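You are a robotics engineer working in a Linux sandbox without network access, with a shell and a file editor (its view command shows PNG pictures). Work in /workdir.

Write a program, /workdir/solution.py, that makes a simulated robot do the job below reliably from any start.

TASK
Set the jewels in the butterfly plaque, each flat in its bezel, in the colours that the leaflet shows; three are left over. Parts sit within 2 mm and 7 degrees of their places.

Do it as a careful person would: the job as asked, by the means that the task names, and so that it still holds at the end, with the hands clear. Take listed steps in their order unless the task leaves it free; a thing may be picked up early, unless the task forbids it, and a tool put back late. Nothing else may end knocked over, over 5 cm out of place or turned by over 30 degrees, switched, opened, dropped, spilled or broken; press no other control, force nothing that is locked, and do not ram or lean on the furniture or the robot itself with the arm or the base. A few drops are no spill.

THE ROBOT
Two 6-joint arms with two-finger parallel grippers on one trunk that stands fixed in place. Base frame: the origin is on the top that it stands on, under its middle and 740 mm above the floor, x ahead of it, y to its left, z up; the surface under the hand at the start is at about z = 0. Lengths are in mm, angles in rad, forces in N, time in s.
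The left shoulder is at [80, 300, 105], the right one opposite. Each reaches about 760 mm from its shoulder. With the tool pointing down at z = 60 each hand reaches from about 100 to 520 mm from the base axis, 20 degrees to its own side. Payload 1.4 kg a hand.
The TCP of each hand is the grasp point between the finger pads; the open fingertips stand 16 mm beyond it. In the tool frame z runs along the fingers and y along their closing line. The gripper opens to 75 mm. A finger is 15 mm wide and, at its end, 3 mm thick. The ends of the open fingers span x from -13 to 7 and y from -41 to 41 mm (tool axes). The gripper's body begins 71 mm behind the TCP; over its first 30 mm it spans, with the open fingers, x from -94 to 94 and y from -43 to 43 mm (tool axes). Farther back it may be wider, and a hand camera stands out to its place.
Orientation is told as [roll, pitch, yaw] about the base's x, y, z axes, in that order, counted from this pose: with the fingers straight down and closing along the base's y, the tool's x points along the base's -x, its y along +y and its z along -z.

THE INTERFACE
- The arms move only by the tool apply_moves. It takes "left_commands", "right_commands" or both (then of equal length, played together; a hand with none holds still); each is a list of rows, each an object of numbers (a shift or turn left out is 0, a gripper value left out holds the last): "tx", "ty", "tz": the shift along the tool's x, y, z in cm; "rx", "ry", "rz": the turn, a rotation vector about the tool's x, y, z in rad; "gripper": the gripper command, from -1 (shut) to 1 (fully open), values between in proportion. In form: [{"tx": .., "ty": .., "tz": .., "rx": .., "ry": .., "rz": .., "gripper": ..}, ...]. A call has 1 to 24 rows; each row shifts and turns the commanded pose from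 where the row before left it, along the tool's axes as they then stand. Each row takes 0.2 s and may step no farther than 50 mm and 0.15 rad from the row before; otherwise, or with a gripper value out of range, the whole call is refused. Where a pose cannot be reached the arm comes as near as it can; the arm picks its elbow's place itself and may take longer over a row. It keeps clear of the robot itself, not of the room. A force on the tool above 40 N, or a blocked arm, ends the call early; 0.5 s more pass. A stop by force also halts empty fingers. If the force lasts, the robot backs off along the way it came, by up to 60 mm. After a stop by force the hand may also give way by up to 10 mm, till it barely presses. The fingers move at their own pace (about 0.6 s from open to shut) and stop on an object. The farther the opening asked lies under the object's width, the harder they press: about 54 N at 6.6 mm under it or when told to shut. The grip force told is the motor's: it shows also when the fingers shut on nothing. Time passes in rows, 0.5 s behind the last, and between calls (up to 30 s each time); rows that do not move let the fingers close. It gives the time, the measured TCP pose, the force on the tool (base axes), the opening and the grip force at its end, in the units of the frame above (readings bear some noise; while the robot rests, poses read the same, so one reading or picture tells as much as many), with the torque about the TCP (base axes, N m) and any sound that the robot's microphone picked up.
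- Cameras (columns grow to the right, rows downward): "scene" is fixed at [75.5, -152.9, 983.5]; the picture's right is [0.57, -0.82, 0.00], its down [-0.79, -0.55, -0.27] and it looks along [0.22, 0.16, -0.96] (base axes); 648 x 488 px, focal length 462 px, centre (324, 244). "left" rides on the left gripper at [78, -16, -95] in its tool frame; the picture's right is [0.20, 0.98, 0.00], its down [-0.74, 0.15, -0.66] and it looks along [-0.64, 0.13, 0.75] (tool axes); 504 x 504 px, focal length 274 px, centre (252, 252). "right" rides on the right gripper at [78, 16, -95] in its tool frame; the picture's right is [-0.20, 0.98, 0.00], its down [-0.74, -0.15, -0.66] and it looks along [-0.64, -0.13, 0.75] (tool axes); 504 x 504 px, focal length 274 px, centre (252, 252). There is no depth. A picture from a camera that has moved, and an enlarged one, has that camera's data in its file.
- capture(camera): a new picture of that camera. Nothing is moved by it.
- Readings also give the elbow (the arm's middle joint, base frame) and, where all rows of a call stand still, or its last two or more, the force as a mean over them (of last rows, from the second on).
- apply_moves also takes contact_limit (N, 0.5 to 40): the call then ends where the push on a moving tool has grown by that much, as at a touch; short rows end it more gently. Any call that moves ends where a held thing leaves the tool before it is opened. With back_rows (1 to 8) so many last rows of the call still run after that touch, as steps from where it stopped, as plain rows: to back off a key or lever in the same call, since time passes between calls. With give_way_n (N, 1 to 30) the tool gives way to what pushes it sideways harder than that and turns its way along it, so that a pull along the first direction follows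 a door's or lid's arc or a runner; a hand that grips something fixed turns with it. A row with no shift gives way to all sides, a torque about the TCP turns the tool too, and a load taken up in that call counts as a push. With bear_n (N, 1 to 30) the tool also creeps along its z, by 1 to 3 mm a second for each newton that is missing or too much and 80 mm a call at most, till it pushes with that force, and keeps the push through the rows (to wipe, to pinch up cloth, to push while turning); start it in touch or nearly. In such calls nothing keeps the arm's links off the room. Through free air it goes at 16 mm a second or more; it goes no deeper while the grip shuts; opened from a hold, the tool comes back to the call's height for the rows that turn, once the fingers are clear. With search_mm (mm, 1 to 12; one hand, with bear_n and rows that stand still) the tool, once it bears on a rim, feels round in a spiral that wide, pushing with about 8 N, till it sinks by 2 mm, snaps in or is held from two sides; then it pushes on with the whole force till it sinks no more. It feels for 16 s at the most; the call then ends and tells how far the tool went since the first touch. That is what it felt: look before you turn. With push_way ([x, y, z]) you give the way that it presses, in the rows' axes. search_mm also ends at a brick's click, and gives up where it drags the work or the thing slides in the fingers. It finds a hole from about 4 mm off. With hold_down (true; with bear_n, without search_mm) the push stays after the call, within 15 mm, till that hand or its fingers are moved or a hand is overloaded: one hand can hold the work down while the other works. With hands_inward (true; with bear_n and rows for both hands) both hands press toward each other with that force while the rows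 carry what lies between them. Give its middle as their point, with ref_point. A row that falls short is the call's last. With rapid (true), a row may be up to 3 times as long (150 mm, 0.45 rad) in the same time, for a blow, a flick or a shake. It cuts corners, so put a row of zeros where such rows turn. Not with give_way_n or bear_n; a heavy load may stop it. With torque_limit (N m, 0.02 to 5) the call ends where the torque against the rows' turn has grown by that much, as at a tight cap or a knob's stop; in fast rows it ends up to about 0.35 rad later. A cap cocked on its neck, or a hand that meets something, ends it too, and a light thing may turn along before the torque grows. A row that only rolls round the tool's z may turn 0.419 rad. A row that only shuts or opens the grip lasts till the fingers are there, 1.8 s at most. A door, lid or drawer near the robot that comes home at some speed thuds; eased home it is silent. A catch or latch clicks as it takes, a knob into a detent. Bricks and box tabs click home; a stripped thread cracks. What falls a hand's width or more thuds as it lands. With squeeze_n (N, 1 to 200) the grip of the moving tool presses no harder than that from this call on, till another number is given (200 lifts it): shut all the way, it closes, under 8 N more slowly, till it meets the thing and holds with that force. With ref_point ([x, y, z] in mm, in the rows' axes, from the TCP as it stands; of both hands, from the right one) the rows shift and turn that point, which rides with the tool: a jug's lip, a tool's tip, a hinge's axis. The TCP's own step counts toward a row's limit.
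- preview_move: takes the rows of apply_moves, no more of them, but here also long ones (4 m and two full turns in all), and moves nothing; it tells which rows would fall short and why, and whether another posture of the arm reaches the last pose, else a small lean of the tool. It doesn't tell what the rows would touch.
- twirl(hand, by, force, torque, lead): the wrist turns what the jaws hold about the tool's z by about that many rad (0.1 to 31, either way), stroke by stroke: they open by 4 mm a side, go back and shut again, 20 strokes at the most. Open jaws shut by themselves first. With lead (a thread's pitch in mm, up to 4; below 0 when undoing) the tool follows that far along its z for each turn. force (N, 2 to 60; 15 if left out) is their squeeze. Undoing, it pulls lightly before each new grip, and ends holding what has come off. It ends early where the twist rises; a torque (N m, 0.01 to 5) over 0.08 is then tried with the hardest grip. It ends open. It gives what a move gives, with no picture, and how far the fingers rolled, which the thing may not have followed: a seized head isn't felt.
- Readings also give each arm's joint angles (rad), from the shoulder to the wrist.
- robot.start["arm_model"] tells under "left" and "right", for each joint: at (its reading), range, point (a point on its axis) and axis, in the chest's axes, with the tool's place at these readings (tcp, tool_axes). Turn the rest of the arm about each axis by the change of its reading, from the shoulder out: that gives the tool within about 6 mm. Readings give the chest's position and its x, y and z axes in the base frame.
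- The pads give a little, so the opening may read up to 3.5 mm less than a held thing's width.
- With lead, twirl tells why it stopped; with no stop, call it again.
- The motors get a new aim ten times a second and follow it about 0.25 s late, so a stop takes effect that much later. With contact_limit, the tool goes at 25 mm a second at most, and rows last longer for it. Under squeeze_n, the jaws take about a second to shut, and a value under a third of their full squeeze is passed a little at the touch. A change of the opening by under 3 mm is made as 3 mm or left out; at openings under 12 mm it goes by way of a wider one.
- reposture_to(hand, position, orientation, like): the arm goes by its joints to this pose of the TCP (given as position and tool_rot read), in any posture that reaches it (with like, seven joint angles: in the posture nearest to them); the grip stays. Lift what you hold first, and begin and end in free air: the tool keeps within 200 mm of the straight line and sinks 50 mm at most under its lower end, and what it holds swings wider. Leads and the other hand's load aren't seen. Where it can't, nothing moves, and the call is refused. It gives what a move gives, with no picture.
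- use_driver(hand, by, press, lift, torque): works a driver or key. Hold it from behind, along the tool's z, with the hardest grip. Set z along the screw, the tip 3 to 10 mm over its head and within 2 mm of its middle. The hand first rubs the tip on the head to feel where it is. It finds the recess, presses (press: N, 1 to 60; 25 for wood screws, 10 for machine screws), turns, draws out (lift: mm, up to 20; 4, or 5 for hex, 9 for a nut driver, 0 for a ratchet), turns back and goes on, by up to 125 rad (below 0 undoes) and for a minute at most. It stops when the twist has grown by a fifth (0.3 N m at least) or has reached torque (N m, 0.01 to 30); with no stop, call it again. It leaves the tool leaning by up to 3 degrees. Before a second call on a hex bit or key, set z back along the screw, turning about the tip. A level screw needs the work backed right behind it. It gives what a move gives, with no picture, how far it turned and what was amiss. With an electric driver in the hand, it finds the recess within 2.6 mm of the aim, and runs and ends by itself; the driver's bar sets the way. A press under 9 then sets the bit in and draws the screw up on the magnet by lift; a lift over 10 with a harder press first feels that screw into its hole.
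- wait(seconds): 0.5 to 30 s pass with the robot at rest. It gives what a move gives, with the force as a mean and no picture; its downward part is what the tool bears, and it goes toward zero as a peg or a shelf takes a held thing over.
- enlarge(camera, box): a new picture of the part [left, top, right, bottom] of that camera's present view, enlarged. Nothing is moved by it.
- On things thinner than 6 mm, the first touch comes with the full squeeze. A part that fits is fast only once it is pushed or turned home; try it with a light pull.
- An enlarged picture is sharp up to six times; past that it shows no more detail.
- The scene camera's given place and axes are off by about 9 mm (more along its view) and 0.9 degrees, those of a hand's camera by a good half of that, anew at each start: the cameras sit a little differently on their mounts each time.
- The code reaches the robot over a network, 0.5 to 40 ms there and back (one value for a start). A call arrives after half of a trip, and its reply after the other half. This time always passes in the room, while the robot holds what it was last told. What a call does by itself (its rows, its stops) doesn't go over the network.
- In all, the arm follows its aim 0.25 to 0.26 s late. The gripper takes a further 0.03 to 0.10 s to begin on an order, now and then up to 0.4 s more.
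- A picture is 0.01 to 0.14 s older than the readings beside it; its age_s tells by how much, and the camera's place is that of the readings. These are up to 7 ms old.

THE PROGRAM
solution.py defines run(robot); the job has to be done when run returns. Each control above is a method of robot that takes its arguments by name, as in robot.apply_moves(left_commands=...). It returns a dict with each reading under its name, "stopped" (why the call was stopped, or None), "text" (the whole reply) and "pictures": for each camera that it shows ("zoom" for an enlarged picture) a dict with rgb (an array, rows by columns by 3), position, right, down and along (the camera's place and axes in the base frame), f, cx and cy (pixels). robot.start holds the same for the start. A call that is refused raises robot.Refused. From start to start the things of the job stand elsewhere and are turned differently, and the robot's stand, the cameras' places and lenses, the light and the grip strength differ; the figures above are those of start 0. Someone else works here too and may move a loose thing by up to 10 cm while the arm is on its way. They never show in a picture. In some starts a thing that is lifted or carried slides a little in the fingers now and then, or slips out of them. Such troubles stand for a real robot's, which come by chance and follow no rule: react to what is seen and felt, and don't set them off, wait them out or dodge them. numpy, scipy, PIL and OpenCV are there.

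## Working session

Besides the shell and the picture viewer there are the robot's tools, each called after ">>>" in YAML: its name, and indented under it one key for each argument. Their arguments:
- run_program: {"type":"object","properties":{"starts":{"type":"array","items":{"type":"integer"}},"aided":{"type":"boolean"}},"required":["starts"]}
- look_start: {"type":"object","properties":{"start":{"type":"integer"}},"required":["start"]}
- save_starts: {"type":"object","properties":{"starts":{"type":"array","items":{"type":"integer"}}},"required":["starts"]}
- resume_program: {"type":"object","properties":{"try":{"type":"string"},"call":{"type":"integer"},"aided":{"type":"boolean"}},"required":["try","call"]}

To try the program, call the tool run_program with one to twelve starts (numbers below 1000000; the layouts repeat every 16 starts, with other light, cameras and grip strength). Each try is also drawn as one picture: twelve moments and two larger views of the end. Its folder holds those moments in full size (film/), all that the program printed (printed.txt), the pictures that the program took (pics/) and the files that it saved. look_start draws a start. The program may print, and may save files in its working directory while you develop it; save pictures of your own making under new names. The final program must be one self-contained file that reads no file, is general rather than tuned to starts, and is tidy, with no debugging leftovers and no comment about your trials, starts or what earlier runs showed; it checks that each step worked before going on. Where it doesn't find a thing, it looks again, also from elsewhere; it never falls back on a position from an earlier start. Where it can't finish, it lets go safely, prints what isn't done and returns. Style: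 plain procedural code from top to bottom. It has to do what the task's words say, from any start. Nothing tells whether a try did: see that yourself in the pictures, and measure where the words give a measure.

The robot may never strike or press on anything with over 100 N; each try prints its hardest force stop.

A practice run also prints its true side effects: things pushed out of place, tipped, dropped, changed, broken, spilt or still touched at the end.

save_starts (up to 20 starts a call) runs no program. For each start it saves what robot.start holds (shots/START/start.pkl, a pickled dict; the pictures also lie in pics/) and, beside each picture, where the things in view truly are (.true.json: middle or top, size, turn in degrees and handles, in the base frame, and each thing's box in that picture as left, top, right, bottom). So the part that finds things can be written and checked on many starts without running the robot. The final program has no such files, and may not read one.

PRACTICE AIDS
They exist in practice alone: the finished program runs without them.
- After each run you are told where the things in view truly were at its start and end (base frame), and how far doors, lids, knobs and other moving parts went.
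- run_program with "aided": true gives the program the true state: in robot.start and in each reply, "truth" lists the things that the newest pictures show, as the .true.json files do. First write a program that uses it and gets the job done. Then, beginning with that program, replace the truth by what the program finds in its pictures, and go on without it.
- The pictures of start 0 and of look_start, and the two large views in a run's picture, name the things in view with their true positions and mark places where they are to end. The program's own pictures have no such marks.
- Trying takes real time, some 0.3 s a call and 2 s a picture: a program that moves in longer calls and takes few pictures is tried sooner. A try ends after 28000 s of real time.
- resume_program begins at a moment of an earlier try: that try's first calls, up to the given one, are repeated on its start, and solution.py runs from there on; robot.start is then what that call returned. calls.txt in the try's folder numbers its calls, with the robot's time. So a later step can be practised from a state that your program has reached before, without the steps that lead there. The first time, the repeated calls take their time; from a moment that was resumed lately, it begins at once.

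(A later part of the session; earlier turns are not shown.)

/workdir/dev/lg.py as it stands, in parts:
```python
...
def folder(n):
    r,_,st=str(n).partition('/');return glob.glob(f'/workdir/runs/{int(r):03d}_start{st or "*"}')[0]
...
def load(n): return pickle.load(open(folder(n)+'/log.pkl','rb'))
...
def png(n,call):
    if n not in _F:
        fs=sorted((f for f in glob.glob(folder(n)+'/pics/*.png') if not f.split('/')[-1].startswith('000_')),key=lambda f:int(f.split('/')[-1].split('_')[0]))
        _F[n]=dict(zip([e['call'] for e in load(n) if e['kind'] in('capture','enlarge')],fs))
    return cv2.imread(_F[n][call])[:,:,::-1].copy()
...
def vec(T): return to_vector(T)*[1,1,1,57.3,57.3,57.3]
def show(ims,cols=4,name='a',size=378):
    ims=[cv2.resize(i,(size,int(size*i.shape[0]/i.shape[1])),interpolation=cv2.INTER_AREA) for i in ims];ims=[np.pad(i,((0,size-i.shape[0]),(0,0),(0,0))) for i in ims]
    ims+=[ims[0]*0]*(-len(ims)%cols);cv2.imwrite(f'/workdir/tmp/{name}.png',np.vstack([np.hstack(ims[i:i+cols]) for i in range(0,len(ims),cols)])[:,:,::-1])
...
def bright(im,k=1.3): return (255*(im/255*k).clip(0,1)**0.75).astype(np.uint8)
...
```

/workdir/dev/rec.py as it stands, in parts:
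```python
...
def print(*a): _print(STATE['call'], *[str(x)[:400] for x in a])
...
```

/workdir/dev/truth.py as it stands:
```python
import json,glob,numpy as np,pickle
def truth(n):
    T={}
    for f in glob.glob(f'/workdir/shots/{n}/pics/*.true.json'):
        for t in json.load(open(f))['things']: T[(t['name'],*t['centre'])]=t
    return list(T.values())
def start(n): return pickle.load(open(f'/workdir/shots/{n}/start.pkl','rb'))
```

```bash
cd /workdir && cat src/65_leaflet.py src/70_survey.py src/80_planning.py
```

```text
# ---------------------------------------------------------------- the leaflet

BEZEL_MIDDLES = np.array([carry(seat, [*SHAPES[bezel[0]].outline.mean(0), 0])[:2] for bezel, seat in zip(BEZELS, SEATS)])


def colourful_places(picture, count):
    """Pixels around which many different colours lie close together, the most varied first."""
    colours = picture["colours"]
    variety = sum(np.tanh(blurred((abs(colours) > 0.2) & (hue_gap(np.angle(colours), hue) < 0.3), 12) * 100)
                  for hue in np.linspace(-np.pi, np.pi, 12, endpoint=False))
    rows, columns = np.indices(variety.shape)
    for _ in range(count):
        row, column = np.unravel_index(variety.argmax(), variety.shape)
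        variety[np.hypot(rows - row, columns - column) < 35] = 0
        yield np.array([column, row])


def match_drawing(picture):
    """Finds the drawing of the finished plaque. Returns the hue that it shows in each bezel, or None."""
    blobs = coloured_blobs(picture, 6)
    blobs = sorted(blobs, key=lambda blob: -cv2.contourArea(blob.outline))[:70]
    if len(blobs) < len(BEZELS):
        return None
    middles = np.array([blob.middle for blob in blobs])
    areas = np.array([cv2.contourArea(blob.outline) for blob in blobs])
    corners = np.c_[BEZEL_MIDDLES, np.ones(len(BEZELS))]
    triples = np.indices([len(blobs)] * 3).reshape(3, -1).T
    maps = np.linalg.inv(corners[[0, 3, 4]]) @ middles[triples]
    squares = -np.linalg.det(maps[:, :2])
    plausible = (abs(np.log(areas[triples] / np.maximum(330 * squares, 1e-3)[:, None])) < 1).all(1)
    plausible &= (maps[:, :2] ** 2).sum((1, 2)) < 3.5 * squares
    if not plausible.any():
        return None
    maps, scales = maps[plausible], np.sqrt(squares[plausible])
    gaps, nearest = cKDTree(middles).query(corners @ maps)
    gaps /= scales[:, None]
    best = np.minimum(gaps, 14).sum(1).argmin()
    close = gaps[best] < 14
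    if close.sum() < len(BEZELS) - 1:
        return None
    drawn = cv2.findHomography(BEZEL_MIDDLES[close], middles[nearest[best]][close])[0]
    pixels = cv2.perspectiveTransform(BEZEL_MIDDLES[:, None] + np.vstack([[0, 0], ellipse(6, 2.5, 2.5), ellipse(12, 5, 5)]), drawn)
    errors = np.linalg.norm(pixels[:, 0] - middles[nearest[best]], axis=1) / scales[best]
    colours = (sample(picture["colours"].real, pixels) + 1j * sample(picture["colours"].imag, pixels)).mean(1)
    if errors[close].max() > 5 or abs(colours).min() < 0.18 or abs(np.exp(1j * np.angle(colours)).mean()) > 0.6:
        return None
    return np.angle(colours)


def leaflet_hues(robot, camera):
    for pixel in colourful_places(take_picture(robot, camera), 6):
        hues = match_drawing(take_picture(robot, camera, [pixel], 122))
        if hues is not None:
            return hues
    return None


def read_leaflet(job):
    """The hue for each bezel. Where the scene camera cannot make them out, the hand cameras look."""
    views = [(arm, turn) for turn in (0, 0.3, -0.3) for arm in job.arms]
    hues = leaflet_hues(job.robot, "scene")
    while hues is None and views:
        arm, turn = views.pop(0)
        travel(job, arm, upright_hand(arm, 270, bearing_of(arm, job.plaque[:3, 3] + [250, 0, 0])[1] + turn, 110, pitch=-0.4))
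        hues = leaflet_hues(job.robot, arm.side)
        if hues is None:
            hues = leaflet_hues(job.robot, "scene")
    return hues


def find_leaflet(job):
    """The outline of the part of the table that the leaflet covers for the scene camera: dense print on paper."""
    picture = take_picture(job.robot, "scene")
    level = np.log(blurred(picture["rgb"].mean(-1), 0.7) + 10)
    column, row = next(colourful_places(picture, 1))
    paper = cv2.morphologyEx(level, cv2.MORPH_CLOSE, disc(9))
    printed = ((paper - level > 0.15) & (paper > blurred(paper, 8)[row, column] - 0.3)).astype(np.uint8)
    plaque = project(picture, carry(inverse(job.scene) @ job.plaque, plaque_corners(10)))
    printed = cv2.morphologyEx(cv2.fillPoly(printed, [plaque.astype(np.int32)], 0), cv2.MORPH_CLOSE, disc(27))
    labels = ndimage.label(cv2.morphologyEx(printed, cv2.MORPH_OPEN, disc(21)))[0]
    sheet = np.argwhere(labels == np.bincount(labels[labels > 0], minlength=2)[1:].argmax() + 1)
    pixels = np.vstack([sheet[:, ::-1], [column, row]])
    return cv2.convexHull(on_level(picture, job.scene, pixels, TRAY_FLOOR + 11)[:, :2].astype(np.float32))


def from_leaflet(job, place):
    return -cv2.pointPolygonTest(job.leaflet, (float(place[0]), float(place[1])), True)


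# ---------------------------------------------------------------- finding the jewels

# How far off a jewel's pose may be:
RESTING, FALLEN, IN_HAND = np.array([[2, 2, 3, 0.04, 0.04, 0.1], [2, 2, 3, 0.15, 0.15, 0.12], [3, 3, 3, 0.08, 0.08, 0.08]])


def view_of(job, arm):
    """The name and the pose of an arm's camera, or else of the scene camera, and the fingers in front of it."""
    return (arm.side, camera_of(arm), fingers_of(arm)) if arm else ("scene", job.scene, [])


def from_plaque(job, place):
    """How far a place lies outside the plaque's edge; below 0 it lies on the plaque."""
    return (abs(carry(inverse(job.plaque), place)[:2]) - PLAQUE_HALF).max()


def pose_of(job, jewel):
    return jewel.pose if jewel.seat is None else job.plaque @ SEATS[jewel.seat]


def identify(job, arm, place, hue, within):
    """Looks closely, with a hand camera or else the scene camera, for a jewel of a colour near a place."""
    name, camera, fingers = view_of(job, arm)
    picture = picture_of(job.robot, name, carry(inverse(camera), ring(pose(place), within + 24, 0)))
    spots = [spot for spot in jewel_spots(picture, camera) if hue_gap(spot.hue, hue) < 0.25]
    if not spots:
        return None
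    spot = min(spots, key=lambda spot: np.linalg.norm(on_level(picture, camera, spot.middle, place[2]) - place))
    on_plaque = from_plaque(job, place) < 0
    floor, spread = (PLAQUE_TOP + BEZEL_HEIGHT / 2, FALLEN) if on_plaque else (TRAY_FLOOR, RESTING)
    matches = sorted((match_outline(picture, camera, spot, shape, floor) for shape in SHAPES.values()), key=lambda match: match[0])
    best = (0.17, None)
    for misfit, shape, T in matches[:3]:
        jewel = SimpleNamespace(shape=shape, hue=spot.hue, seat=None, inspected=False)
        if misfit < matches[0][0] + 0.6 and apart(T, pose(place)) < within:
            score, X = find_jewel(picture, jewel, inverse(camera) @ T, spread, fingers)
            jewel.pose = camera @ X if arm else T
            best = max(best, (score - 0.1 * misfit, jewel), key=lambda fit: fit[0])
    return best[1]


def note_jewels(job, arm=None, hue=None):
    """Adds the loose jewels in view, or those of one colour, to the known ones."""
    name, camera, fingers = view_of(job, arm)
    picture = take_picture(job.robot, name)
    for spot in jewel_spots(picture, camera):
        if from_plaque(job, spot.place) < 15:
            spot.place = on_level(picture, camera, spot.middle, PLAQUE_TOP + 12)
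        known = any(apart(pose_of(job, jewel), pose(spot.place)) < 20 and hue_gap(jewel.hue, spot.hue) < 0.3 for jewel in job.jewels)
        wanted = (hue is None or hue_gap(hue, spot.hue) < 0.4) and from_leaflet(job, spot.place) > 10
        if wanted and not known and not behind_fingers(fingers, carry(inverse(camera), ring(pose(spot.place), 16, 0))).any():
            jewel = identify(job, arm, spot.place, spot.hue, 14)
            if jewel:
                job.jewels.append(jewel)


def forget(job, jewel):
    job.jewels = [other for other in job.jewels if other is not jewel]


def forget_around(job, T):
    """Something was moved near a place, maybe a whole tray: what lay loose there has to be found anew."""
    job.jewels = [jewel for jewel in job.jewels if jewel.seat is not None or apart(jewel.pose, T) > 250]
    job.vacated = [place for place in job.vacated if apart(place, T) > 250]


def fits(job, jewel, index):
    return jewel.shape.name == BEZELS[index][0] and hue_gap(jewel.hue, job.hues[index]) < 0.4


def fitting_jewels(job, index):
    return [jewel for jewel in job.jewels if jewel.seat is None and fits(job, jewel, index)]


def search_jewels(job, index):
    """Loose jewels for a bezel. While none is known, the cameras look from one place after the other."""
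    views = [(arm, radius, turn) for turn in (0, -0.6, 0.4, -1.1) for arm in job.arms for radius in (340, 200)]
    for view in [None, "parked"] + views:
        if fitting_jewels(job, index):
            break
        if view is None:
            note_jewels(job, None, job.hues[index])
        elif view == "parked":
            for arm in job.arms:
                park(job, arm)
                note_jewels(job, arm, job.hues[index])
            note_jewels(job, None, job.hues[index])
        else:
            arm, radius, turn = view
            side = np.sign(SHOULDERS[arm.side][1])
            hand = upright_hand(arm, radius, side * (parking_bearing(job, arm) + turn), 100)
            if room_for(arm, hand) > 0 and side * (hand[1, 3] - job.plaque[1, 3]) < max(400, 300 - side * job.plaque[1, 3]):
                travel(job, arm, hand)
                note_jewels(job, arm, job.hues[index])
                note_jewels(job, None, job.hues[index])
    return fitting_jewels(job, index)


# ---------------------------------------------------------------- choosing the hand and the grip

GRIP_HEIGHT = 6.2  # of the fingertips over a jewel's base: above the bezel's rim, on the jewel's upright sides
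PITCHES = (0, -0.12, 0.12, -0.24, 0.24, -0.36, 0.36, -0.48, 0.48)
CLEARANCE = 8.0  # between an open finger and the jewel


def grips_of(shape):
    """Poses of the hand in the jewel's frame, with the jewel's width there and a cost."""
    return [SimpleNamespace(width=width, spoilt=False, cost=3 * abs(pitch) + 6 * pitch ** 2 + 0.02 * width,
                            hand=pose((shape.grip_x, 0, GRIP_HEIGHT + 4.5 * abs(pitch)), rot_z(yaw) @ rot_y(pitch)))
            for yaw, width in shape.grips for pitch in PITCHES]


def alike_poses(shape, T):
    """The poses in which a jewel looks the same."""
    return [T @ flat_pose(0, 0, 0, 2 * np.pi * k / shape.folds) for k in range(shape.folds)]


def finger_gap(job, jewel, hand, width):
    """How near the opened fingers come to other jewels."""
    fingers = carry(hand, [(x, side * (width / 2 + y), 0) for x in (-6, 0, 7) for y in (2, CLEARANCE + 4) for side in (1, -1)])
    others = [carry(pose_of(job, other), other.shape.edge_points[::3]) for other in job.jewels
              if other is not jewel and apart(pose_of(job, other), hand) < 65]
    return np.linalg.norm(np.vstack(others)[:, None, :2] - fingers[:, :2], axis=-1).min() if others else 50.0


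def best_stance(job, arm, jewel, T, grip):
    """The easiest way for an arm to have a jewel at the pose T: its cost, and the one of the alike poses to take."""
    best = (np.inf, None)
    for alike in alike_poses(jewel.shape, T):
        hand = alike @ grip.hand
        room = room_for(arm, hand)
        if room > 0:
            room = min(room, room_for(arm, raised(hand, TRAVEL_HEIGHT - hand[2, 3])))
        if room > 0:
            cost = 0.12 * joints_for(arm, hand)[5] ** 2 + 3 * max(0.2 - room, 0) + bearing_of(arm, hand[:3, 3])[0] / 1000
            cost += 0.5 * max(5 - finger_gap(job, jewel, hand, grip.width), 0) ** 2
            best = min(best, (cost, alike), key=lambda stance: stance[0])
    return best


def best_transfer(job, jewel, start, goal, limit=np.inf):
    """The best arm and grip to take a jewel up at one pose and, if a goal is given, to set it down there."""
    best = SimpleNamespace(cost=limit, arm=None)
    for grip in sorted(grips_of(jewel.shape), key=lambda grip: grip.cost):
        for arm in job.arms:
            if grip.cost < best.cost and arm.calibrated:
                cost, alike = best_stance(job, arm, jewel, start, grip)
                if goal is not None and cost + grip.cost < best.cost:
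                    cost += best_stance(job, arm, jewel, goal, grip)[0]
                if cost + grip.cost < best.cost:
                    best = SimpleNamespace(cost=cost + grip.cost, arm=arm, grip=grip, jewel=jewel, start=alike)
    return best


def resting_places(job, jewel):
    """Free places for a jewel: where jewels were taken from the trays, and the bare table around the plaque."""
    others = [pose_of(job, other) for other in job.jewels if other is not jewel]
    table = [pose((x, y, 0)) for x in range(140, 450, 50) for y in range(-350, 351, 50)]
    table = [T for T in table if 45 < from_plaque(job, T[:3, 3]) < 160
             and all(apart(T, other) > 110 for other in job.vacated + [other.pose for other in job.jewels if other.seat is None])]
    return [T for T in job.vacated + table if from_plaque(job, T[:3, 3]) > 35 and from_leaflet(job, T[:3, 3]) > 90
            and all(apart(T, other) > 50 for other in others)]


def best_relay(job, arm, goal):
    """Where to set down the held jewel, if possible so that it can be taken anew and brought to the goal."""
    best, jewel = (np.inf, None), arm.held
    turns = max(12 // jewel.shape.folds, 1)
    for place in resting_places(job, jewel):
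        for turn in range(turns):
            T = flat_pose(*place[:3, 3], 2 * np.pi * turn / turns / jewel.shape.folds)
            cost, alike = best_stance(job, arm, jewel, T, arm.grip)
            cost += apart(T, hand_of(arm)) / 1000
            if cost < best[0] and goal is not None:
                cost += best_transfer(job, jewel, T, goal, min(best[0] - cost, 6.0)).cost + 1e-6
            best = min(best, (cost, alike), key=lambda relay: relay[0])
    return best[1]
```

```bash
cd /workdir && cat src/85_handling.py src/90_job.py; cat dev/rec.py dev/lg.py dev/tr.py
```

```text
# ---------------------------------------------------------------- taking and setting

SQUEEZE = 20.0


def nearest_alike(shape, T, model):
    return min(alike_poses(shape, T), key=lambda alike: abs(yaw_of(inverse(model) @ alike)))


def go_above(job, arm, hand):
    travel(job, arm, raised(hand, TRAVEL_HEIGHT - hand[2, 3]))


def see_jewel(arm, jewel, T, spread):
    """Measures a jewel near the pose T with a hand camera. Returns its pose, or None."""
    X = inverse(camera_of(arm)) @ T
    picture = picture_of(arm.robot, arm.side, ring(X, abs(jewel.shape.outline).max() + 10))
    tries = []
    for widening in (1, 2.5, 4):
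        tries.append(find_jewel(picture, jewel, X, spread * np.minimum(widening, [2, 2, 2, 4, 4, 4]), fingers_of(arm)))
        score, found = max(tries, key=lambda fit: fit[0])
        if score > 0.4:
            break
    return nearest_alike(jewel.shape, camera_of(arm) @ found, T) if score > 0.28 else None


def is_empty(arm):
    return arm.opening < 8


def see_held(arm):
    """Measures how the jewel sits between the fingers. A grip that would not get it into a bezel is spoilt."""
    if is_empty(arm):
        raise Setback("the jewel is not between the fingers")
    T = see_jewel(arm, arm.held, hand_of(arm) @ inverse(arm.grip.hand), IN_HAND)
    if T is not None:
        arm.grip.hand = inverse(T) @ hand_of(arm)
    fingertips = carry(arm.grip.hand, [(x, y * arm.opening / 2, 0) for x in (-5, 5) for y in (-1, 1)])
    if T is None or tilt_of(arm.grip.hand) > 0.7 or fingertips[:, 2].min() < 1.5:
        arm.grip.spoilt = True


def pick(job, plan):
    """Takes up a jewel, after the hand camera has shown the fingers at its sides."""
    arm, jewel, grip = plan.arm, plan.jewel, plan.grip
    set_fingers(arm, MAX_OPENING)
    go_above(job, arm, plan.start @ grip.hand)
    seen = identify(job, arm, carry(plan.start, [0, 0, 11]), jewel.hue, 28)
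    if seen is None or seen.shape is not jewel.shape:
        forget_around(job, plan.start)
        note_jewels(job, arm)
        raise Setback("the jewel is not where it was")
    T = jewel.pose = nearest_alike(jewel.shape, seen.pose, plan.start)
    if abs(yaw_of(inverse(plan.start) @ T)) > 0.3:
        raise Setback("the jewel lies turned")
    set_fingers(arm, grip.width + 2 * CLEARANCE)
    settle(arm, raised(T @ grip.hand, 18), within=2.5)
    for attempt in range(6):
        settle(arm, (levelled(T, T[2, 3]) if tilt_of(T) < 0.06 else T) @ grip.hand, within=1.5, step=10.0)
        T = see_jewel(arm, jewel, T, RESTING * [1.5, 1.5, 1, 1, 1, 1])
        if T is None:
            raise Setback("the jewel is not between the open fingers")
        jewel.pose = T
        error = to_vector(inverse(T @ grip.hand) @ hand_of(arm))
        error[2] = hand_of(arm)[2, 3] - (T @ grip.hand)[2, 3]
        if (abs(error) < np.array([2.0, 2.5, 1.6, 0.06, 0.06, 0.06]) * (1 + 0.1 * attempt)).all():
            break
    else:
        raise Setback("the fingers do not come to the jewel's sides")
    arm.held, arm.grip = jewel, grip
    set_fingers(arm, 0, squeeze_n=SQUEEZE)
    if from_plaque(job, T[:3, 3]) > 35 and all(apart(T, place) > 30 for place in job.vacated):
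        job.vacated.append(T)
    move(arm, raised(hand_of(arm), 15), 10.0)
    see_held(arm)


def let_go(arm):
    """Opens the fingers just clear of the jewel, and raises them off it."""
    jewel, arm.held = arm.held, None
    jewel.pose = hand_of(arm) @ inverse(arm.grip.hand)
    set_fingers(arm, arm.opening + 11)
    move(arm, raised(hand_of(arm), 16), 5.0)


def see_seat(job, arm, index, model, spreads):
    """The pose in which a jewel, turned about like the model, lies in a bezel, as the hand camera shows it."""
    plaque = see_plaque(job, arm, take_picture(job.robot, arm.side), spreads)
    if plaque is None or apart(plaque @ SEATS[index], model) > 15 or abs(yaw_of(inverse(plaque) @ job.plaque)) > 0.1:
        raise Setback("the plaque is not where it was")
    return nearest_alike(SHAPES[BEZELS[index][0]], plaque @ SEATS[index], model)


def misplacement(shape, T, seat):
    """How far a jewel is from its seat: sideways at its worst corner, and upward at its lowest and its highest."""
    corners = at_height(shape.outline, 0)
    offsets = carry(inverse(nearest_alike(shape, seat, T)) @ T, corners) - corners
    return np.linalg.norm(offsets[:, :2], axis=1).max(), offsets[:, 2].min(), offsets[:, 2].max()


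def see_misplacement(job, arm, index, seat, anew):
    """The seat, and how far aside of it and above it the held jewel is. With anew, the grip is measured too."""
    seat = see_seat(job, arm, index, seat, [None, NEAR, FAR])
    if anew:
        see_held(arm)
    if arm.grip.spoilt:
        raise Setback("the jewel has shifted in the fingers")
    aside, _, top = misplacement(arm.held.shape, hand_of(arm) @ inverse(arm.grip.hand), seat)
    return seat, aside, top


def sink(job, arm, index, seat):
    """Lines the jewel up over the rim and lowers it. Returns the seat, and whether the jewel went in."""
    for look in range(5):
        settle(arm, raised(seat, BEZEL_HEIGHT + 3) @ arm.grip.hand, within=1.0, step=6.0)
        seat, aside, top = see_misplacement(job, arm, index, seat, look == 0)
        if aside < 1.1 + 0.15 * look and top < BEZEL_HEIGHT + 6:
            break
    for deep_enough in (1.4, 2.2, 2.8):
        move(arm, raised(seat, -1.5) @ arm.grip.hand, 3.0, touching=True)
        seat, aside, top = see_misplacement(job, arm, index, seat, True)
        if top < deep_enough and aside < 2.0:
            return seat, True
    return seat, False


def is_seated(job, arm, jewel, index):
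    """Looks whether a jewel lies flat in a bezel, and notes where it is."""
    seat = see_seat(job, arm, index, job.plaque @ SEATS[index], [None, NEAR, FAR])
    T, jewel.seat = see_jewel(arm, jewel, seat, IN_HAND), None
    jewel.pose = seat if T is None else T
    aside, bottom, top = misplacement(jewel.shape, jewel.pose, seat)
    if T is not None and aside < 1.6 and top < 1.8 and top - bottom < 1.8:
        jewel.seat = index
    return jewel.seat is not None


def set_in_bezel(job, arm, index, seat):
    jewel = arm.held
    go_above(job, arm, seat @ arm.grip.hand)
    seat = see_misplacement(job, arm, index, seat, True)[0]
    settle(arm, raised(seat, 18) @ arm.grip.hand, within=2.0)
    for _ in range(4):
        seat, sunk = sink(job, arm, index, seat)
        if sunk:
            break
    else:
        arm.grip.spoilt = True
        raise Setback("the jewel does not sink into its bezel")
    let_go(arm)
    if not is_seated(job, arm, jewel, index):
        raise Setback("the jewel does not lie flat in its bezel")


def set_down(job, arm, T):
    """Sets the held jewel down at a free place."""
    if T is None:
        raise Setback("there is no free place for the jewel")
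    go_above(job, arm, T @ arm.grip.hand)
    see_held(arm)
    settle(arm, raised(T, 10) @ arm.grip.hand, within=2.5)
    move(arm, raised(T, -3) @ arm.grip.hand, 3.0, touching=True)
    let_go(arm)


# ---------------------------------------------------------------- the job

DIRECT_LIMIT = 5.0  # beyond this cost a jewel is rather set down on the way and taken anew


def calibrate(job, arm):
    """Learns an arm's model, and makes sure that nobody moved the plaque meanwhile."""
    learnt = learn_arm(job, arm)
    job.leaflet = find_leaflet(job)
    note_jewels(job)
    arm.calibrated = not plaque_has_moved(job) and learnt


def advance(job, index):
    """Takes the next step toward filling a bezel. Returns False if there is no jewel for it."""
    seat = job.plaque @ SEATS[index]
    for arm in job.arms:
        if arm.held:
            cost, alike = best_stance(job, arm, arm.held, seat, arm.grip)
            if not fits(job, arm.held, index):
                set_down(job, arm, best_relay(job, arm, None))
            elif cost < DIRECT_LIMIT and not arm.grip.spoilt:
                set_in_bezel(job, arm, index, alike)
            else:
                set_down(job, arm, best_relay(job, arm, seat))
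            return True
    jewels = search_jewels(job, index)
    plans = [best_transfer(job, jewel, jewel.pose, seat, DIRECT_LIMIT) for jewel in jewels]
    if not any(plan.arm for plan in plans):
        plans = [best_transfer(job, jewel, jewel.pose, None) for jewel in jewels]
    if not any(plan.arm for plan in plans):
        return False
    pick(job, min(plans, key=lambda plan: plan.cost))
    return True


def recover(job):
    """After a setback: raises the hands, looks for a jewel that fell, and makes sure of the plaque."""
    for arm in job.arms:
        if arm.held and is_empty(arm):
            fallen, arm.held = arm.held, None
            forget(job, fallen)
            lift(arm)
            set_fingers(arm, MAX_OPENING)
            note_jewels(job, arm, fallen.hue)
    plaque_has_moved(job)


def attempt(job, step, *arguments):
    """Takes a step. After a setback it recovers, and returns None."""
    try:
        return step(job, *arguments)
    except Setback as setback:
        print(f"Setback: {setback}")
    for _ in range(3):
        try:
            return recover(job)
        except Setback as setback:
            print(f"Setback: {setback}")


def empty_bezels(job):
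    return [index for index in range(len(BEZELS)) if all(jewel.seat != index for jewel in job.jewels)]


def fill(job, index):
    for _ in range(16):
        if index not in empty_bezels(job) or attempt(job, advance, index) is False:
            break


def inspect(job, jewel):
    """Looks once more at a jewel that was set."""
    plan = best_transfer(job, jewel, pose_of(job, jewel), None)
    if plan.arm is None:
        return True
    set_fingers(plan.arm, MAX_OPENING)
    go_above(job, plan.arm, plan.start @ plan.grip.hand)
    return is_seated(job, plan.arm, jewel, jewel.seat)


def put_away(job, arm):
    if arm.held:
        set_down(job, arm, best_relay(job, arm, None))
    park(job, arm)
    return True


def run(robot):
    job = SimpleNamespace(robot=robot, arms=[make_arm(robot, side) for side in SHOULDERS], jewels=[], vacated=[], hues=None,
                          scene=given_camera(robot.start["pictures"]["scene"]))
    job.plaque = find_plaque(job)
    job.leaflet = find_leaflet(job)
    for arm in job.arms * 4:
        if not arm.calibrated:
            attempt(job, calibrate, arm)
    for _ in range(2):
        if job.hues is None:
            job.hues = attempt(job, read_leaflet)
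    for _ in range(3 if job.hues is not None and any(arm.calibrated for arm in job.arms) else 0):
        for index in empty_bezels(job):
            fill(job, index)
        for jewel in 2 * list(job.jewels):
            if jewel.seat is not None and not jewel.inspected:
                jewel.inspected = attempt(job, inspect, jewel)
        if not empty_bezels(job):
            break
    for arm in job.arms:
        attempt(job, put_away, arm) or attempt(job, put_away, arm)
    for index in empty_bezels(job):
        print(f"Not done: the {BEZELS[index][0]} at {BEZELS[index][1:3]} on the plaque")


# ---- dev recorder
import pickle, time, traceback
LOG = []
STATE = dict(call=0, t=0)
def _slim(v):
    if isinstance(v, dict) and "rgb" in v:
        return {k: x for k, x in v.items() if k not in ("rgb", "colours")}
    if isinstance(v, SimpleNamespace):
        d = vars(v)
        if "edge_points" in d: return d["name"]
        if "arms" in d: return dict(plaque=d.get("plaque"))
        return {k: _slim(x) for k, x in d.items() if k not in ("robot", "picture", "doubt")}
    if isinstance(v, (list, tuple)): return [_slim(x) for x in v]
    if isinstance(v, np.ndarray): return v.copy()
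    if isinstance(v, (int, float, str, bool, type(None), np.generic)): return v
    return None
class _Robot:
    def __init__(s, r): s.r = r; s.start = r.start; s.Refused = r.Refused
    def __getattr__(s, name):
        def call(**kw):
            STATE["call"] += 1
            if STATE["call"] > STATE.get("cap", 1100): raise RuntimeError("call cap")
            r = getattr(s.r, name)(**kw)
            STATE["t"] = r.get("t", STATE["t"])
            for p in r.get("pictures", {}).values(): p["call"] = STATE["call"]; p["camera"] = kw.get("camera")
            LOG.append(dict(kind=name, call=STATE["call"], kw=kw, r={k: v for k, v in r.items() if k != "pictures" and (k != "text" or r.get("stopped") or "out of reach" in v)}))
            return r
        return call
def _wrap(name):
    f = globals()[name]
    def g(*a, **k):
        e = dict(kind=name, call=STATE["call"], t=STATE["t"], args=_slim(a)); LOG.append(e)
        try:
            r = f(*a, **k)
        except Setback as x:
            e["error"] = str(x); raise
        e.update(result=_slim(r), end=STATE["call"], after=_slim(a[:2])); return r
    globals()[name] = g
for _n in ("track_plaque see_plaque find_jewel see_jewel see_held move set_fingers pick set_in_bezel set_down misplacement identify "
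           "see_fingertips find_fingertip calibrate find_plaque note_jewels fill read_leaflet leaflet_hues match_drawing check_plaque see_seat inspect recover is_seated plaque_has_moved let_go").split():
    if _n in globals(): _wrap(_n)
_print = print
def print(*a): _print(STATE['call'], *[str(x)[:400] for x in a])
_run = run
def run(robot):
    t0 = time.time()
    try:
        _run(_Robot(robot))
    except Exception:
        traceback.print_exc(); print(traceback.format_exc()[-400:])
    print("calls", STATE["call"], "robot time", STATE["t"], "real", round(time.time() - t0), "cpu", round(time.process_time()))
    pickle.dump(LOG, open("log.pkl", "wb"))
import sys,pickle,glob,json;sys.path.insert(0,'/workdir')
from lib import *
import lib
np.set_printoptions(suppress=True,linewidth=190,precision=2)
def folder(n):
    r,_,st=str(n).partition('/');return glob.glob(f'/workdir/runs/{int(r):03d}_start{st or "*"}')[0]
import functools
@functools.cache
def load(n): return pickle.load(open(folder(n)+'/log.pkl','rb'))
_F={}
def png(n,call):
    if n not in _F:
        fs=sorted((f for f in glob.glob(folder(n)+'/pics/*.png') if not f.split('/')[-1].startswith('000_')),key=lambda f:int(f.split('/')[-1].split('_')[0]))
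        _F[n]=dict(zip([e['call'] for e in load(n) if e['kind'] in('capture','enlarge')],fs))
    return cv2.imread(_F[n][call])[:,:,::-1].copy()
def pic(n,p):
    w=dict(rgb=cv2.imread(folder(n)+f'/pics/000_{p["camera"]}.png')[:,:,::-1]);return with_colours(dict(p,rgb=png(n,p['call'])),w)
def vec(T): return to_vector(T)*[1,1,1,57.3,57.3,57.3]
def show(ims,cols=4,name='a',size=378):
    ims=[cv2.resize(i,(size,int(size*i.shape[0]/i.shape[1])),interpolation=cv2.INTER_AREA) for i in ims];ims=[np.pad(i,((0,size-i.shape[0]),(0,0),(0,0))) for i in ims]
    ims+=[ims[0]*0]*(-len(ims)%cols);cv2.imwrite(f'/workdir/tmp/{name}.png',np.vstack([np.hstack(ims[i:i+cols]) for i in range(0,len(ims),cols)])[:,:,::-1])
def dots(im,uv,col=(255,0,0),r=1):
    for u in uv:
        if abs(u).max()<5000: cv2.circle(im,tuple(np.rint(u*8).astype(int).tolist()),int(r*8),col,-1,cv2.LINE_AA,3)
    return im
def bright(im,k=1.3): return (255*(im/255*k).clip(0,1)**0.75).astype(np.uint8)
def pic_at(n,call):
    png(n,call);f=_F[n][call];J=json.load(open(f[:-4]+'.json'))
    cam=[e for e in load(n) if e['call']==call and e['kind'] in('capture','enlarge')][0]['kw']['camera']
    return pic(n,dict(J,call=call,camera=cam))
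from lg import *
# usage: tr.py run from to  -> trace and picture sheet
n=sys.argv[1];a,b=(int(sys.argv[2]),int(sys.argv[3])) if len(sys.argv)>3 else (0,1e9)
L=load(n);ims={};NS=SimpleNamespace
for e in L:
    if not a<=e['call']<=b: continue
    k=e['kind'];r=e.get('result');err=e.get('error','')
    if k=='move':
        if err: print(e['call'],'move',err);continue
        A=NS(**e['after'][0]);H=hand_of(A);G=e['args'][1];print(e['call'],'  move',A.side[0],G[:3,3].round(1),'err',(H[:3,3]-G[:3,3]).round(1),vec(inverse(G)@H)[3:].round(1),'droop',(A.droop*1000).round(),'F',np.round([x for x in L if x['call']==e['end'] and x['kind']=='apply_moves'][0]['r'][A.side+'_wrist_force']))
    elif k=='apply_moves':
        if e['r']['stopped'] or 'text' in e['r']: print(e['call'],'STOP',e['r']['stopped'],e['r'].get('text','')[:300])
    elif k=='set_fingers': print(e['call'],'fingers',round(e['args'][1],1),'->',e.get('after',[{}])[0].get('opening'),err)
    elif k=='find_jewel':
        p=e['args'][0];P=pic(n,p);j=NS(shape=SHAPES[e['args'][1]['shape']],hue=e['args'][1]['hue']);X0=e['args'][2];F=e['args'][4]
        print(p['call'],'    jewel',j.shape.name,'%.2f'%r[0],vec(inverse(X0)@r[1]).round(1).tolist())
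        im=bright(P['rgb']);dots(im,jewel_edges(P,j.shape,r[1],F)[1],(255,0,0) if r[0]<0.28 else (255,255,255),1.2)
        cv2.putText(im,str(p['call']),(5,25),0,0.9,(255,255,0),2);ims[p['call']]=im
    elif k=='see_plaque':
        print(e['call'],'    plaque',None if r is None else vec(inverse(e['after'][0]['plaque'])@r).round(1),'' if np.allclose(e['args'][0]['plaque'],e.get('after',e['args'])[0]['plaque']) else 'MOVED')
        if r is None: p=e['args'][2];im=png(n,p['call']);cv2.putText(im,str(p['call']),(5,25),0,0.9,(255,255,0),2);ims[p['call']]=im
    elif k=='see_held': print(e['call'],'    held',err or vec(inverse(e['after'][0]['grip']['hand'])).round(1))
    elif k=='misplacement': print(e['call'],'    off',vec(inverse(nearest_alike(SHAPES[e['args'][0]],e['args'][2],e['args'][1]))@e['args'][1]).round(1),np.round(r,1))
    elif k=='identify': print(e['call'],'identify',e['args'][1] and e['args'][1]['side'],e['args'][2].round(),round(np.degrees(e['args'][3])),None if r is None else (r['shape'],vec(r['pose'])[[0,1,5]].round()))
    elif k in('pick','set_in_bezel','set_down','fill','calibrate','see_fingertips','check_plaque'): print(e['call'],k.upper(),r if r is not None else '',err)
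if ims: show(list(ims.values())[-20:],5,size=302)
```

```bash
cd /workdir; cat runs/012_start28/printed.txt; cd dev; python tr.py 12/28 0 140 | grep -v move | head -60; python - <<'E'
from lg import *
L=load('12/28')
for e in L:
    if e['kind'] in('read_leaflet','leaflet_hues','match_drawing','plaque_has_moved','calibrate'): print(e['call'],e['kind'],e.get('result') if not isinstance(e.get('result'),np.ndarray) else 'arr',e.get('error',''))
E
```

```text
130 Not done: the marquise at (0, -42) on the plaque
130 Not done: the oblong at (0, 8) on the plaque
130 Not done: the round at (0, 46) on the plaque
130 Not done: the hexagon at (-100, 20) on the plaque
130 Not done: the hexagon at (100, 20) on the plaque
130 Not done: the round at (-92, 66) on the plaque
130 Not done: the round at (92, 66) on the plaque
130 Not done: the teardrop at (-53, 32) on the plaque
130 Not done: the teardrop at (53, 32) on the plaque
130 Not done: the square at (-81, -62) on the plaque
130 Not done: the square at (81, -62) on the plaque
130 Not done: the oval at (-44, -32) on the plaque
130 Not done: the oval at (44, -32) on the plaque
130 calls 130 robot time 175.6 real 331 cpu 60
3 CALIBRATE  
6     plaque None 
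6 SEE_FINGERTIPS True 
10     plaque None 
12     plaque None 
14 identify None [ 552. -335.   15.] -171 ('hexagon', array([ 553., -337.,   38.]))
15     jewel hexagon 0.35 [-0.2, -2.1, -2.0, 3.1, -2.5, 0.2]
15     jewel square 0.27 [1.1, 1.9, 1.5, 0.9, 3.6, -14.3]
15     jewel round 0.20 [0.2, -0.2, 0.1, -0.4, -0.6, 4.0]
15 identify None [ 488. -338.   15.] 132 ('teardrop', array([ 486., -341.,    7.]))
16     jewel teardrop 0.26 [1.6, -9.6, -6.8, 3.0, 1.7, -0.1]
16 identify None [ 425. -344.   15.] -130 ('marquise', array([ 426., -346.,   14.]))
17     jewel marquise 0.31 [-0.8, -5.2, -3.5, -0.1, 2.8, -2.0]
17 identify None [ 362. -347.   15.] -100 ('teardrop', array([ 360., -348.,  -13.]))
18     jewel teardrop 0.32 [5.2, -10.9, -9.1, 2.6, 2.5, -2.5]
18 identify None [ 549. -272.   15.] -99 ('teardrop', array([ 547., -276.,   24.]))
19     jewel teardrop 0.27 [0.9, -8.1, -6.0, 2.5, -1.2, 1.2]
19 identify None [ 485. -277.   15.] 19 ('square', array([ 487., -279.,    7.]))
20     jewel square 0.33 [1.9, -5.6, -4.9, 2.9, -0.6, 0.8]
20     jewel round 0.14 [-0.1, -0.0, -0.6, 2.9, 1.0, 1.1]
20     jewel hexagon 0.17 [-1.7, 0.2, -1.7, 4.5, -0.2, -1.2]
20 identify None [ 422. -280.   15.] -170 ('hexagon', array([ 423., -282.,   24.]))
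21     jewel hexagon 0.37 [0.5, -3.7, -3.3, 2.7, -2.8, 0.6]
21     jewel square 0.20 [1.6, 0.8, 0.7, -1.1, 0.8, 0.5]
21     jewel round 0.19 [0.2, 0.3, 0.4, -0.2, -1.4, -1.2]
21 identify None [ 361. -286.   15.] -1 None
22     jewel oblong 0.14 [0.7, 1.3, -1.1, 1.2, -8.1, -9.5]
22     jewel oval 0.16 [1.5, 0.2, -2.6, -5.6, -4.7, 8.3]
22     jewel square 0.17 [0.1, -1.1, -1.5, -3.6, 1.2, -2.6]
22 identify None [220. -83.  32.] 52 None
23 identify None [260. -61.  32.] 50 None
24     jewel oblong 0.18 [-0.7, -8.9, -3.1, -54.3, -9.7, 2.8]
24     jewel round 0.19 [-0.8, 8.8, -1.2, 46.9, -10.7, 8.2]
24     jewel square 0.15 [4.5, -1.2, -8.3, -13.7, -30.2, 13.5]
24 identify None [443. 202.  15.] 134 ('oval', array([442., 201., 158.]))
25     jewel oblong 0.18 [-0.4, -0.0, -0.4, -1.1, 2.1, 5.4]
25     jewel oval 0.37 [-3.1, 2.1, -5.4, 0.2, -0.6, 0.5]
25 identify None [377. 203.  15.] 47 ('round', array([377., 201.,  10.]))
26     jewel round 0.38 [2.2, -5.2, -8.1, 0.3, -0.3, 2.7]
26     jewel hexagon 0.12 [-1.5, -0.6, -0.7, 2.7, 5.2, -2.8]
26 identify None [312. 203.  15.] -30 ('round', array([313., 202.,   7.]))
27     jewel round 0.38 [2.1, -5.3, -9.1, 1.2, -0.5, -9.8]
27     jewel hexagon 0.15 [-2.5, -0.4, -0.1, 2.3, 8.7, -4.5]
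27 identify None [247. 204.  15.] -29 ('oval', array([248., 202., 168.]))
28     jewel oval 0.41 [-3.1, 5.6, -10.6, -0.7, -0.5, 0.7]
28     jewel oblong 0.15 [0.6, -0.5, 1.3, 0.0, -0.5, 2.0]
28 identify None [442. 268.  15.] -131 ('round', array([443., 267.,  21.]))
29     jewel round 0.34 [1.8, -4.1, -6.4, 0.0, -0.3, 0.6]
29     jewel hexagon 0.14 [0.3, 0.6, -1.9, -3.2, -2.7, 5.5]
29 identify None [377. 269.  15.] 135 ('oval', array([378., 267.,  10.]))
30     jewel oval 0.45 [3.0, -5.8, -10.6, 0.6, -0.2, 1.3]
30     jewel oblong 0.17 [-0.5, 0.1, 0.0, 0.7, 1.1, 2.3]
30 identify None [313. 269.  15.] 20 ('square', array([314., 268.,   0.]))
31     jewel square 0.46 [1.9, -2.8, -6.1, 1.2, -0.5, 0.7]
31 identify None [248. 269.  15.] -29 ('round', array([249., 268.,   3.]))
32     jewel round 0.38 [1.6, -4.5, -9.3, 0.8, -0.3, -0.3]
32     jewel hexagon 0.14 [0.4, 0.7, -1.6, -0.3, -2.1, -2.6]
35 CALIBRATE  
37     plaque None 
37 SEE_FINGERTIPS True 
3 calibrate None 
32 plaque_has_moved True 
35 calibrate None 
45 plaque_has_moved False 
48 calibrate None 
58 plaque_has_moved False 
61 calibrate None 
71 plaque_has_moved True 
74 calibrate None 
86 plaque_has_moved True 
89 calibrate None 
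99 plaque_has_moved False 
102 calibrate None 
112 plaque_has_moved False 
115 calibrate None 
125 plaque_has_moved False 
128 read_leaflet arr 
128 leaflet_hues arr 
130 match_drawing arr 
```

View /workdir/runs/012_start28/pics/000_scene.png

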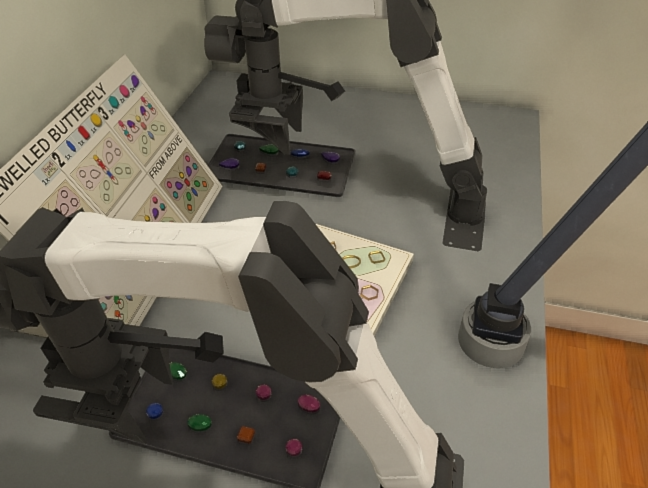

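```bash
cd /workdir/dev; python - <<'E'
from lg import *
from truth import *
n='12/28'
L=load(n)
ims=[]
for e in L:
    if e['kind']=='find_plaque':
        print(e['call'],vec(e['result']).round(0)); im=bright(png(n,e['call']+1)); ims.append(im)
show(ims[:6],3,size=500)
print([ (t['name'],t.get('middle'),t.get('turn')) for t in truth(12) if 'plaque' in t['name']] if isinstance(truth(12),list) else truth(12))
import json
print(json.load(open(folder(n)+'/pics/000_scene.json')))
E
```

```text
0 [ 225. -169.   20.    0.    0.  124.]
33 [ 365. -121.   20.    0.    0.   21.]
46 [ 362. -121.   20.    0.    0.   21.]
59 [ 366. -121.   20.    0.    0.   21.]
72 [ 354. -117.   20.    0.    0.  125.]
87 [ 363. -122.   20.    0.    0.   22.]
100 [ 363. -122.   20.    0.    0.   22.]
113 [ 364. -122.   20.    0.    0.   22.]
126 [ 364. -121.   20.    0.    0.   22.]
[('butterfly plaque', None, None)]
{'position': [112.1, 625.2, 735.8], 'right': [-0.9649, -0.2625, 0.0], 'down': [-0.1818, 0.668, -0.7216], 'along': [0.1894, -0.6963, -0.6923], 'f': 610.4, 'cx': 324.0, 'cy': 244.0, 'age_s': 0.05}
```

View /workdir/tmp/a.png

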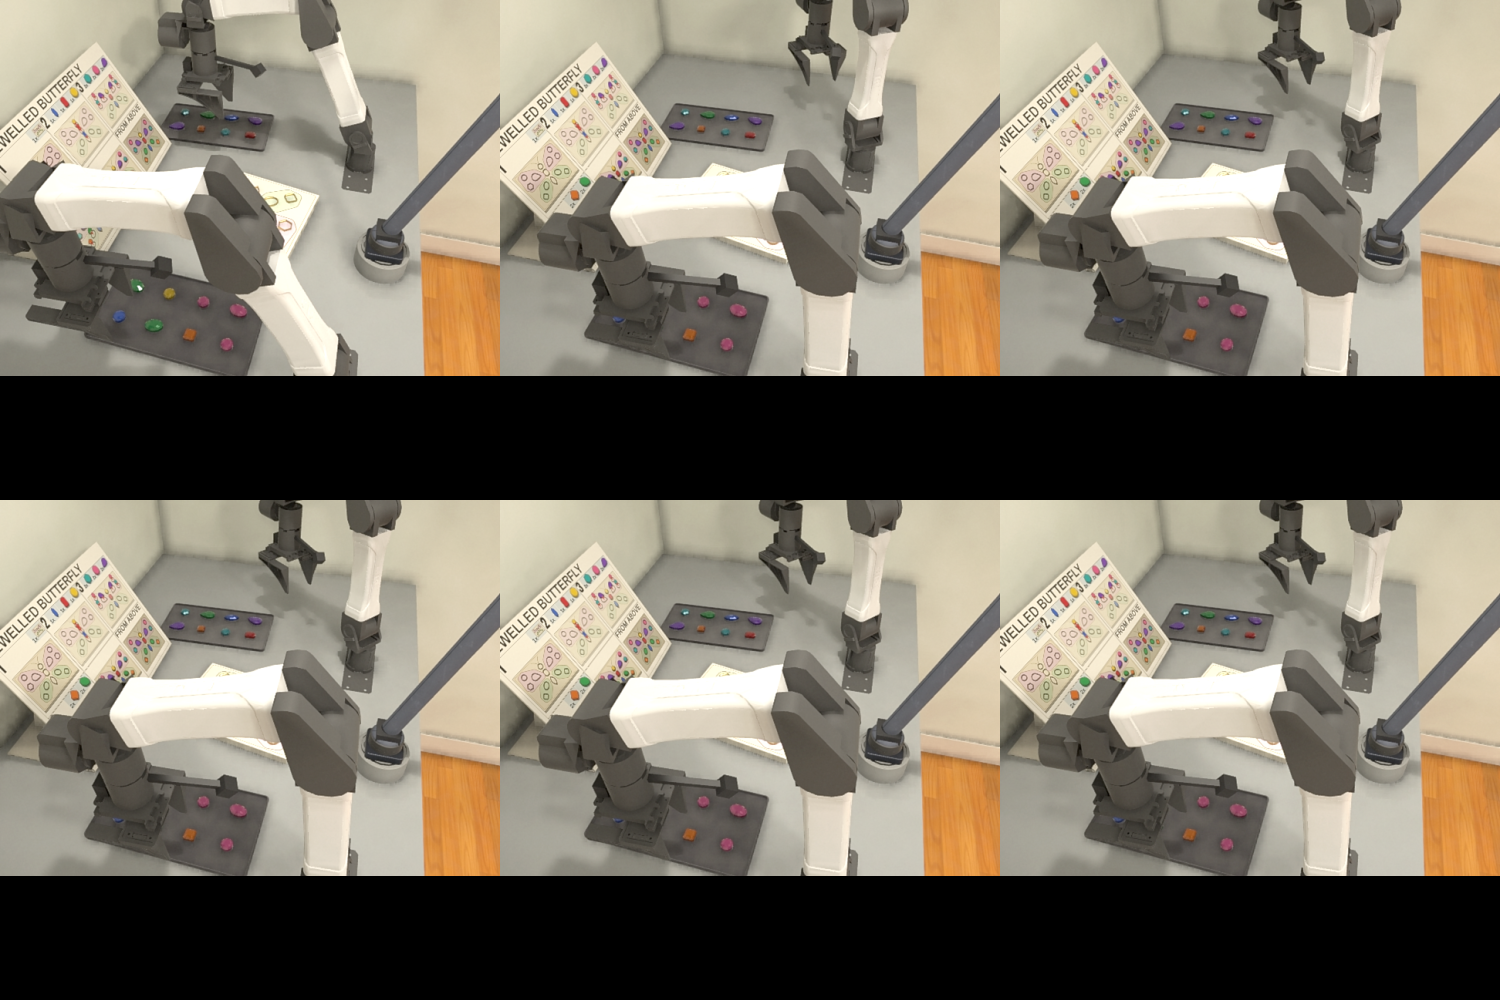

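```bash
cd /workdir; python - <<'E'
import json,glob
seen={}
for f in sorted(glob.glob('runs/*/pics/000_scene.json')):
    s=int(f.split('start')[1].split('/')[0]); seen[s]=json.load(open(f))
for f in glob.glob('shots/*/pics/*scene.json'):
    seen[int(f.split('/')[1])]=json.load(open(f))
for s in sorted(seen): print(s,s%16,seen[s]['position'],[round(v,2) for v in seen[s]['along']],seen[s]['f'])
E
cat dev/truth.py; ls shots shots/0 shots/0/pics; du -sh runs; df -h /workdir | tail -1
```

```text
0 0 [75.5, -152.9, 983.5] [0.22, 0.16, -0.96] 462.3
1 1 [71.7, 18.3, 1017.5] [0.23, -0.12, -0.97] 603.7
2 2 [107.3, 14.2, 990.8] [0.16, -0.02, -0.99] 530.7
3 3 [-73.1, 7.3, 939.4] [0.36, -0.01, -0.93] 670.4
4 4 [128.6, 16.6, 1016.3] [0.17, -0.1, -0.98] 608.7
5 5 [15.5, -9.9, 983.7] [0.29, -0.06, -0.95] 614.3
6 6 [114.9, 216.4, 1056.8] [0.17, -0.14, -0.97] 617.3
7 7 [40.4, -35.3, 1013.0] [0.23, 0.03, -0.97] 573.0
8 8 [101.1, 277.9, 1067.2] [0.17, -0.14, -0.98] 564.3
9 9 [5.7, -24.1, 979.5] [0.29, 0.01, -0.96] 598.9
10 10 [-0.6, -113.0, 986.6] [0.3, 0.09, -0.95] 593.7
11 11 [100.2, -130.6, 1003.3] [0.2, 0.13, -0.97] 461.1
12 12 [90.6, 112.7, 1044.9] [0.26, -0.24, -0.94] 533.2
13 13 [99.4, 162.4, 1063.9] [0.18, -0.05, -0.98] 652.9
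14 14 [71.1, 109.1, 1010.5] [0.19, -0.23, -0.96] 600.9
15 15 [86.8, -105.4, 1043.4] [0.23, 0.2, -0.95] 535.5
16 0 [57.6, -187.0, 968.1] [0.22, 0.22, -0.95] 461.3
17 1 [3.7, 23.5, 998.3] [0.32, -0.13, -0.94] 606.9
18 2 [-65.6, 27.0, 939.5] [0.37, -0.04, -0.93] 589.7
20 4 [-4.1, 2.0, 983.3] [0.33, -0.06, -0.94] 648.4
21 5 [-59.0, -82.8, 952.9] [0.36, 0.04, -0.93] 600.3
22 6 [85.6, 48.0, 1055.1] [0.18, 0.02, -0.98] 543.5
23 7 [65.7, -32.8, 1019.3] [0.2, 0.03, -0.98] 565.7
24 8 [31.0, 319.3, 1041.4] [0.23, -0.17, -0.96] 578.6
25 9 [108.7, 25.0, 1007.3] [0.2, -0.11, -0.97] 615.9
26 10 [137.3, 3.9, 1025.5] [0.13, -0.02, -0.99] 516.4
27 11 [-249.5, 741.8, 440.7] [0.56, -0.73, -0.4] 622.9
28 12 [112.1, 625.2, 735.8] [0.19, -0.7, -0.69] 610.4
29 13 [9.7, 27.4, 1040.7] [0.25, 0.04, -0.97] 536.4
30 14 [42.6, 126.3, 999.5] [0.22, -0.25, -0.94] 600.5
31 15 [98.7, 180.1, 1076.7] [0.18, -0.05, -0.98] 661.0
32 0 [101.2, -50.9, 1012.1] [0.19, 0.05, -0.98] 516.6
import json,glob,numpy as np,pickle
def truth(n):
    T={}
    for f in glob.glob(f'/workdir/shots/{n}/pics/*.true.json'):
        for t in json.load(open(f))['things']: T[(t['name'],*t['centre'])]=t
    return list(T.values())
def start(n): return pickle.load(open(f'/workdir/shots/{n}/start.pkl','rb'))
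shots:
0
1
10
11
12
13
14
15
2
3
4
5
6
7
8
9

shots/0:
pics
start.pkl

shots/0/pics:
000_left.json
000_left.png
000_left.true.json
000_right.json
000_right.png
000_right.true.json
000_scene.json
000_scene.png
000_scene.true.json
2.3G	runs
/dev/vda        252G  3.9G   78G   5% /
```

>>> save_starts:
  starts: [100,101,102,103,104,105,106,107,108,109,110,111,112,113,114,115,116,117,118,119]

```text
shots/100: start.pkl, pics/000_scene.true.json, pics/000_right.true.json, pics/000_left.true.json
shots/101: start.pkl, pics/000_scene.true.json, pics/000_right.true.json, pics/000_left.true.json
shots/102: start.pkl, pics/000_scene.true.json, pics/000_right.true.json, pics/000_left.true.json
shots/103: start.pkl, pics/000_scene.true.json, pics/000_right.true.json, pics/000_left.true.json
shots/104: start.pkl, pics/000_scene.true.json, pics/000_right.true.json, pics/000_left.true.json
shots/105: start.pkl, pics/000_scene.true.json, pics/000_right.true.json, pics/000_left.true.json
shots/106: start.pkl, pics/000_scene.true.json, pics/000_right.true.json, pics/000_left.true.json
shots/107: start.pkl, pics/000_scene.true.json, pics/000_right.true.json, pics/000_left.true.json
shots/108: start.pkl, pics/000_scene.true.json, pics/000_right.true.json, pics/000_left.true.json
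shots/109: start.pkl, pics/000_scene.true.json, pics/000_right.true.json, pics/000_left.true.json
shots/110: start.pkl, pics/000_scene.true.json, pics/000_right.true.json, pics/000_left.true.json
shots/111: start.pkl, pics/000_scene.true.json, pics/000_right.true.json, pics/000_left.true.json
shots/112: start.pkl, pics/000_scene.true.json, pics/000_right.true.json, pics/000_left.true.json
shots/113: start.pkl, pics/000_scene.true.json, pics/000_right.true.json, pics/000_left.true.json
shots/114: start.pkl, pics/000_scene.true.json, pics/000_right.true.json, pics/000_left.true.json
shots/115: start.pkl, pics/000_scene.true.json, pics/000_right.true.json, pics/000_left.true.json
shots/116: start.pkl, pics/000_scene.true.json, pics/000_right.true.json, pics/000_left.true.json
shots/117: start.pkl, pics/000_scene.true.json, pics/000_right.true.json, pics/000_left.true.json
shots/118: start.pkl, pics/000_scene.true.json, pics/000_right.true.json, pics/000_left.true.json
shots/119: start.pkl, pics/000_scene.true.json, pics/000_right.true.json, pics/000_left.true.json
```

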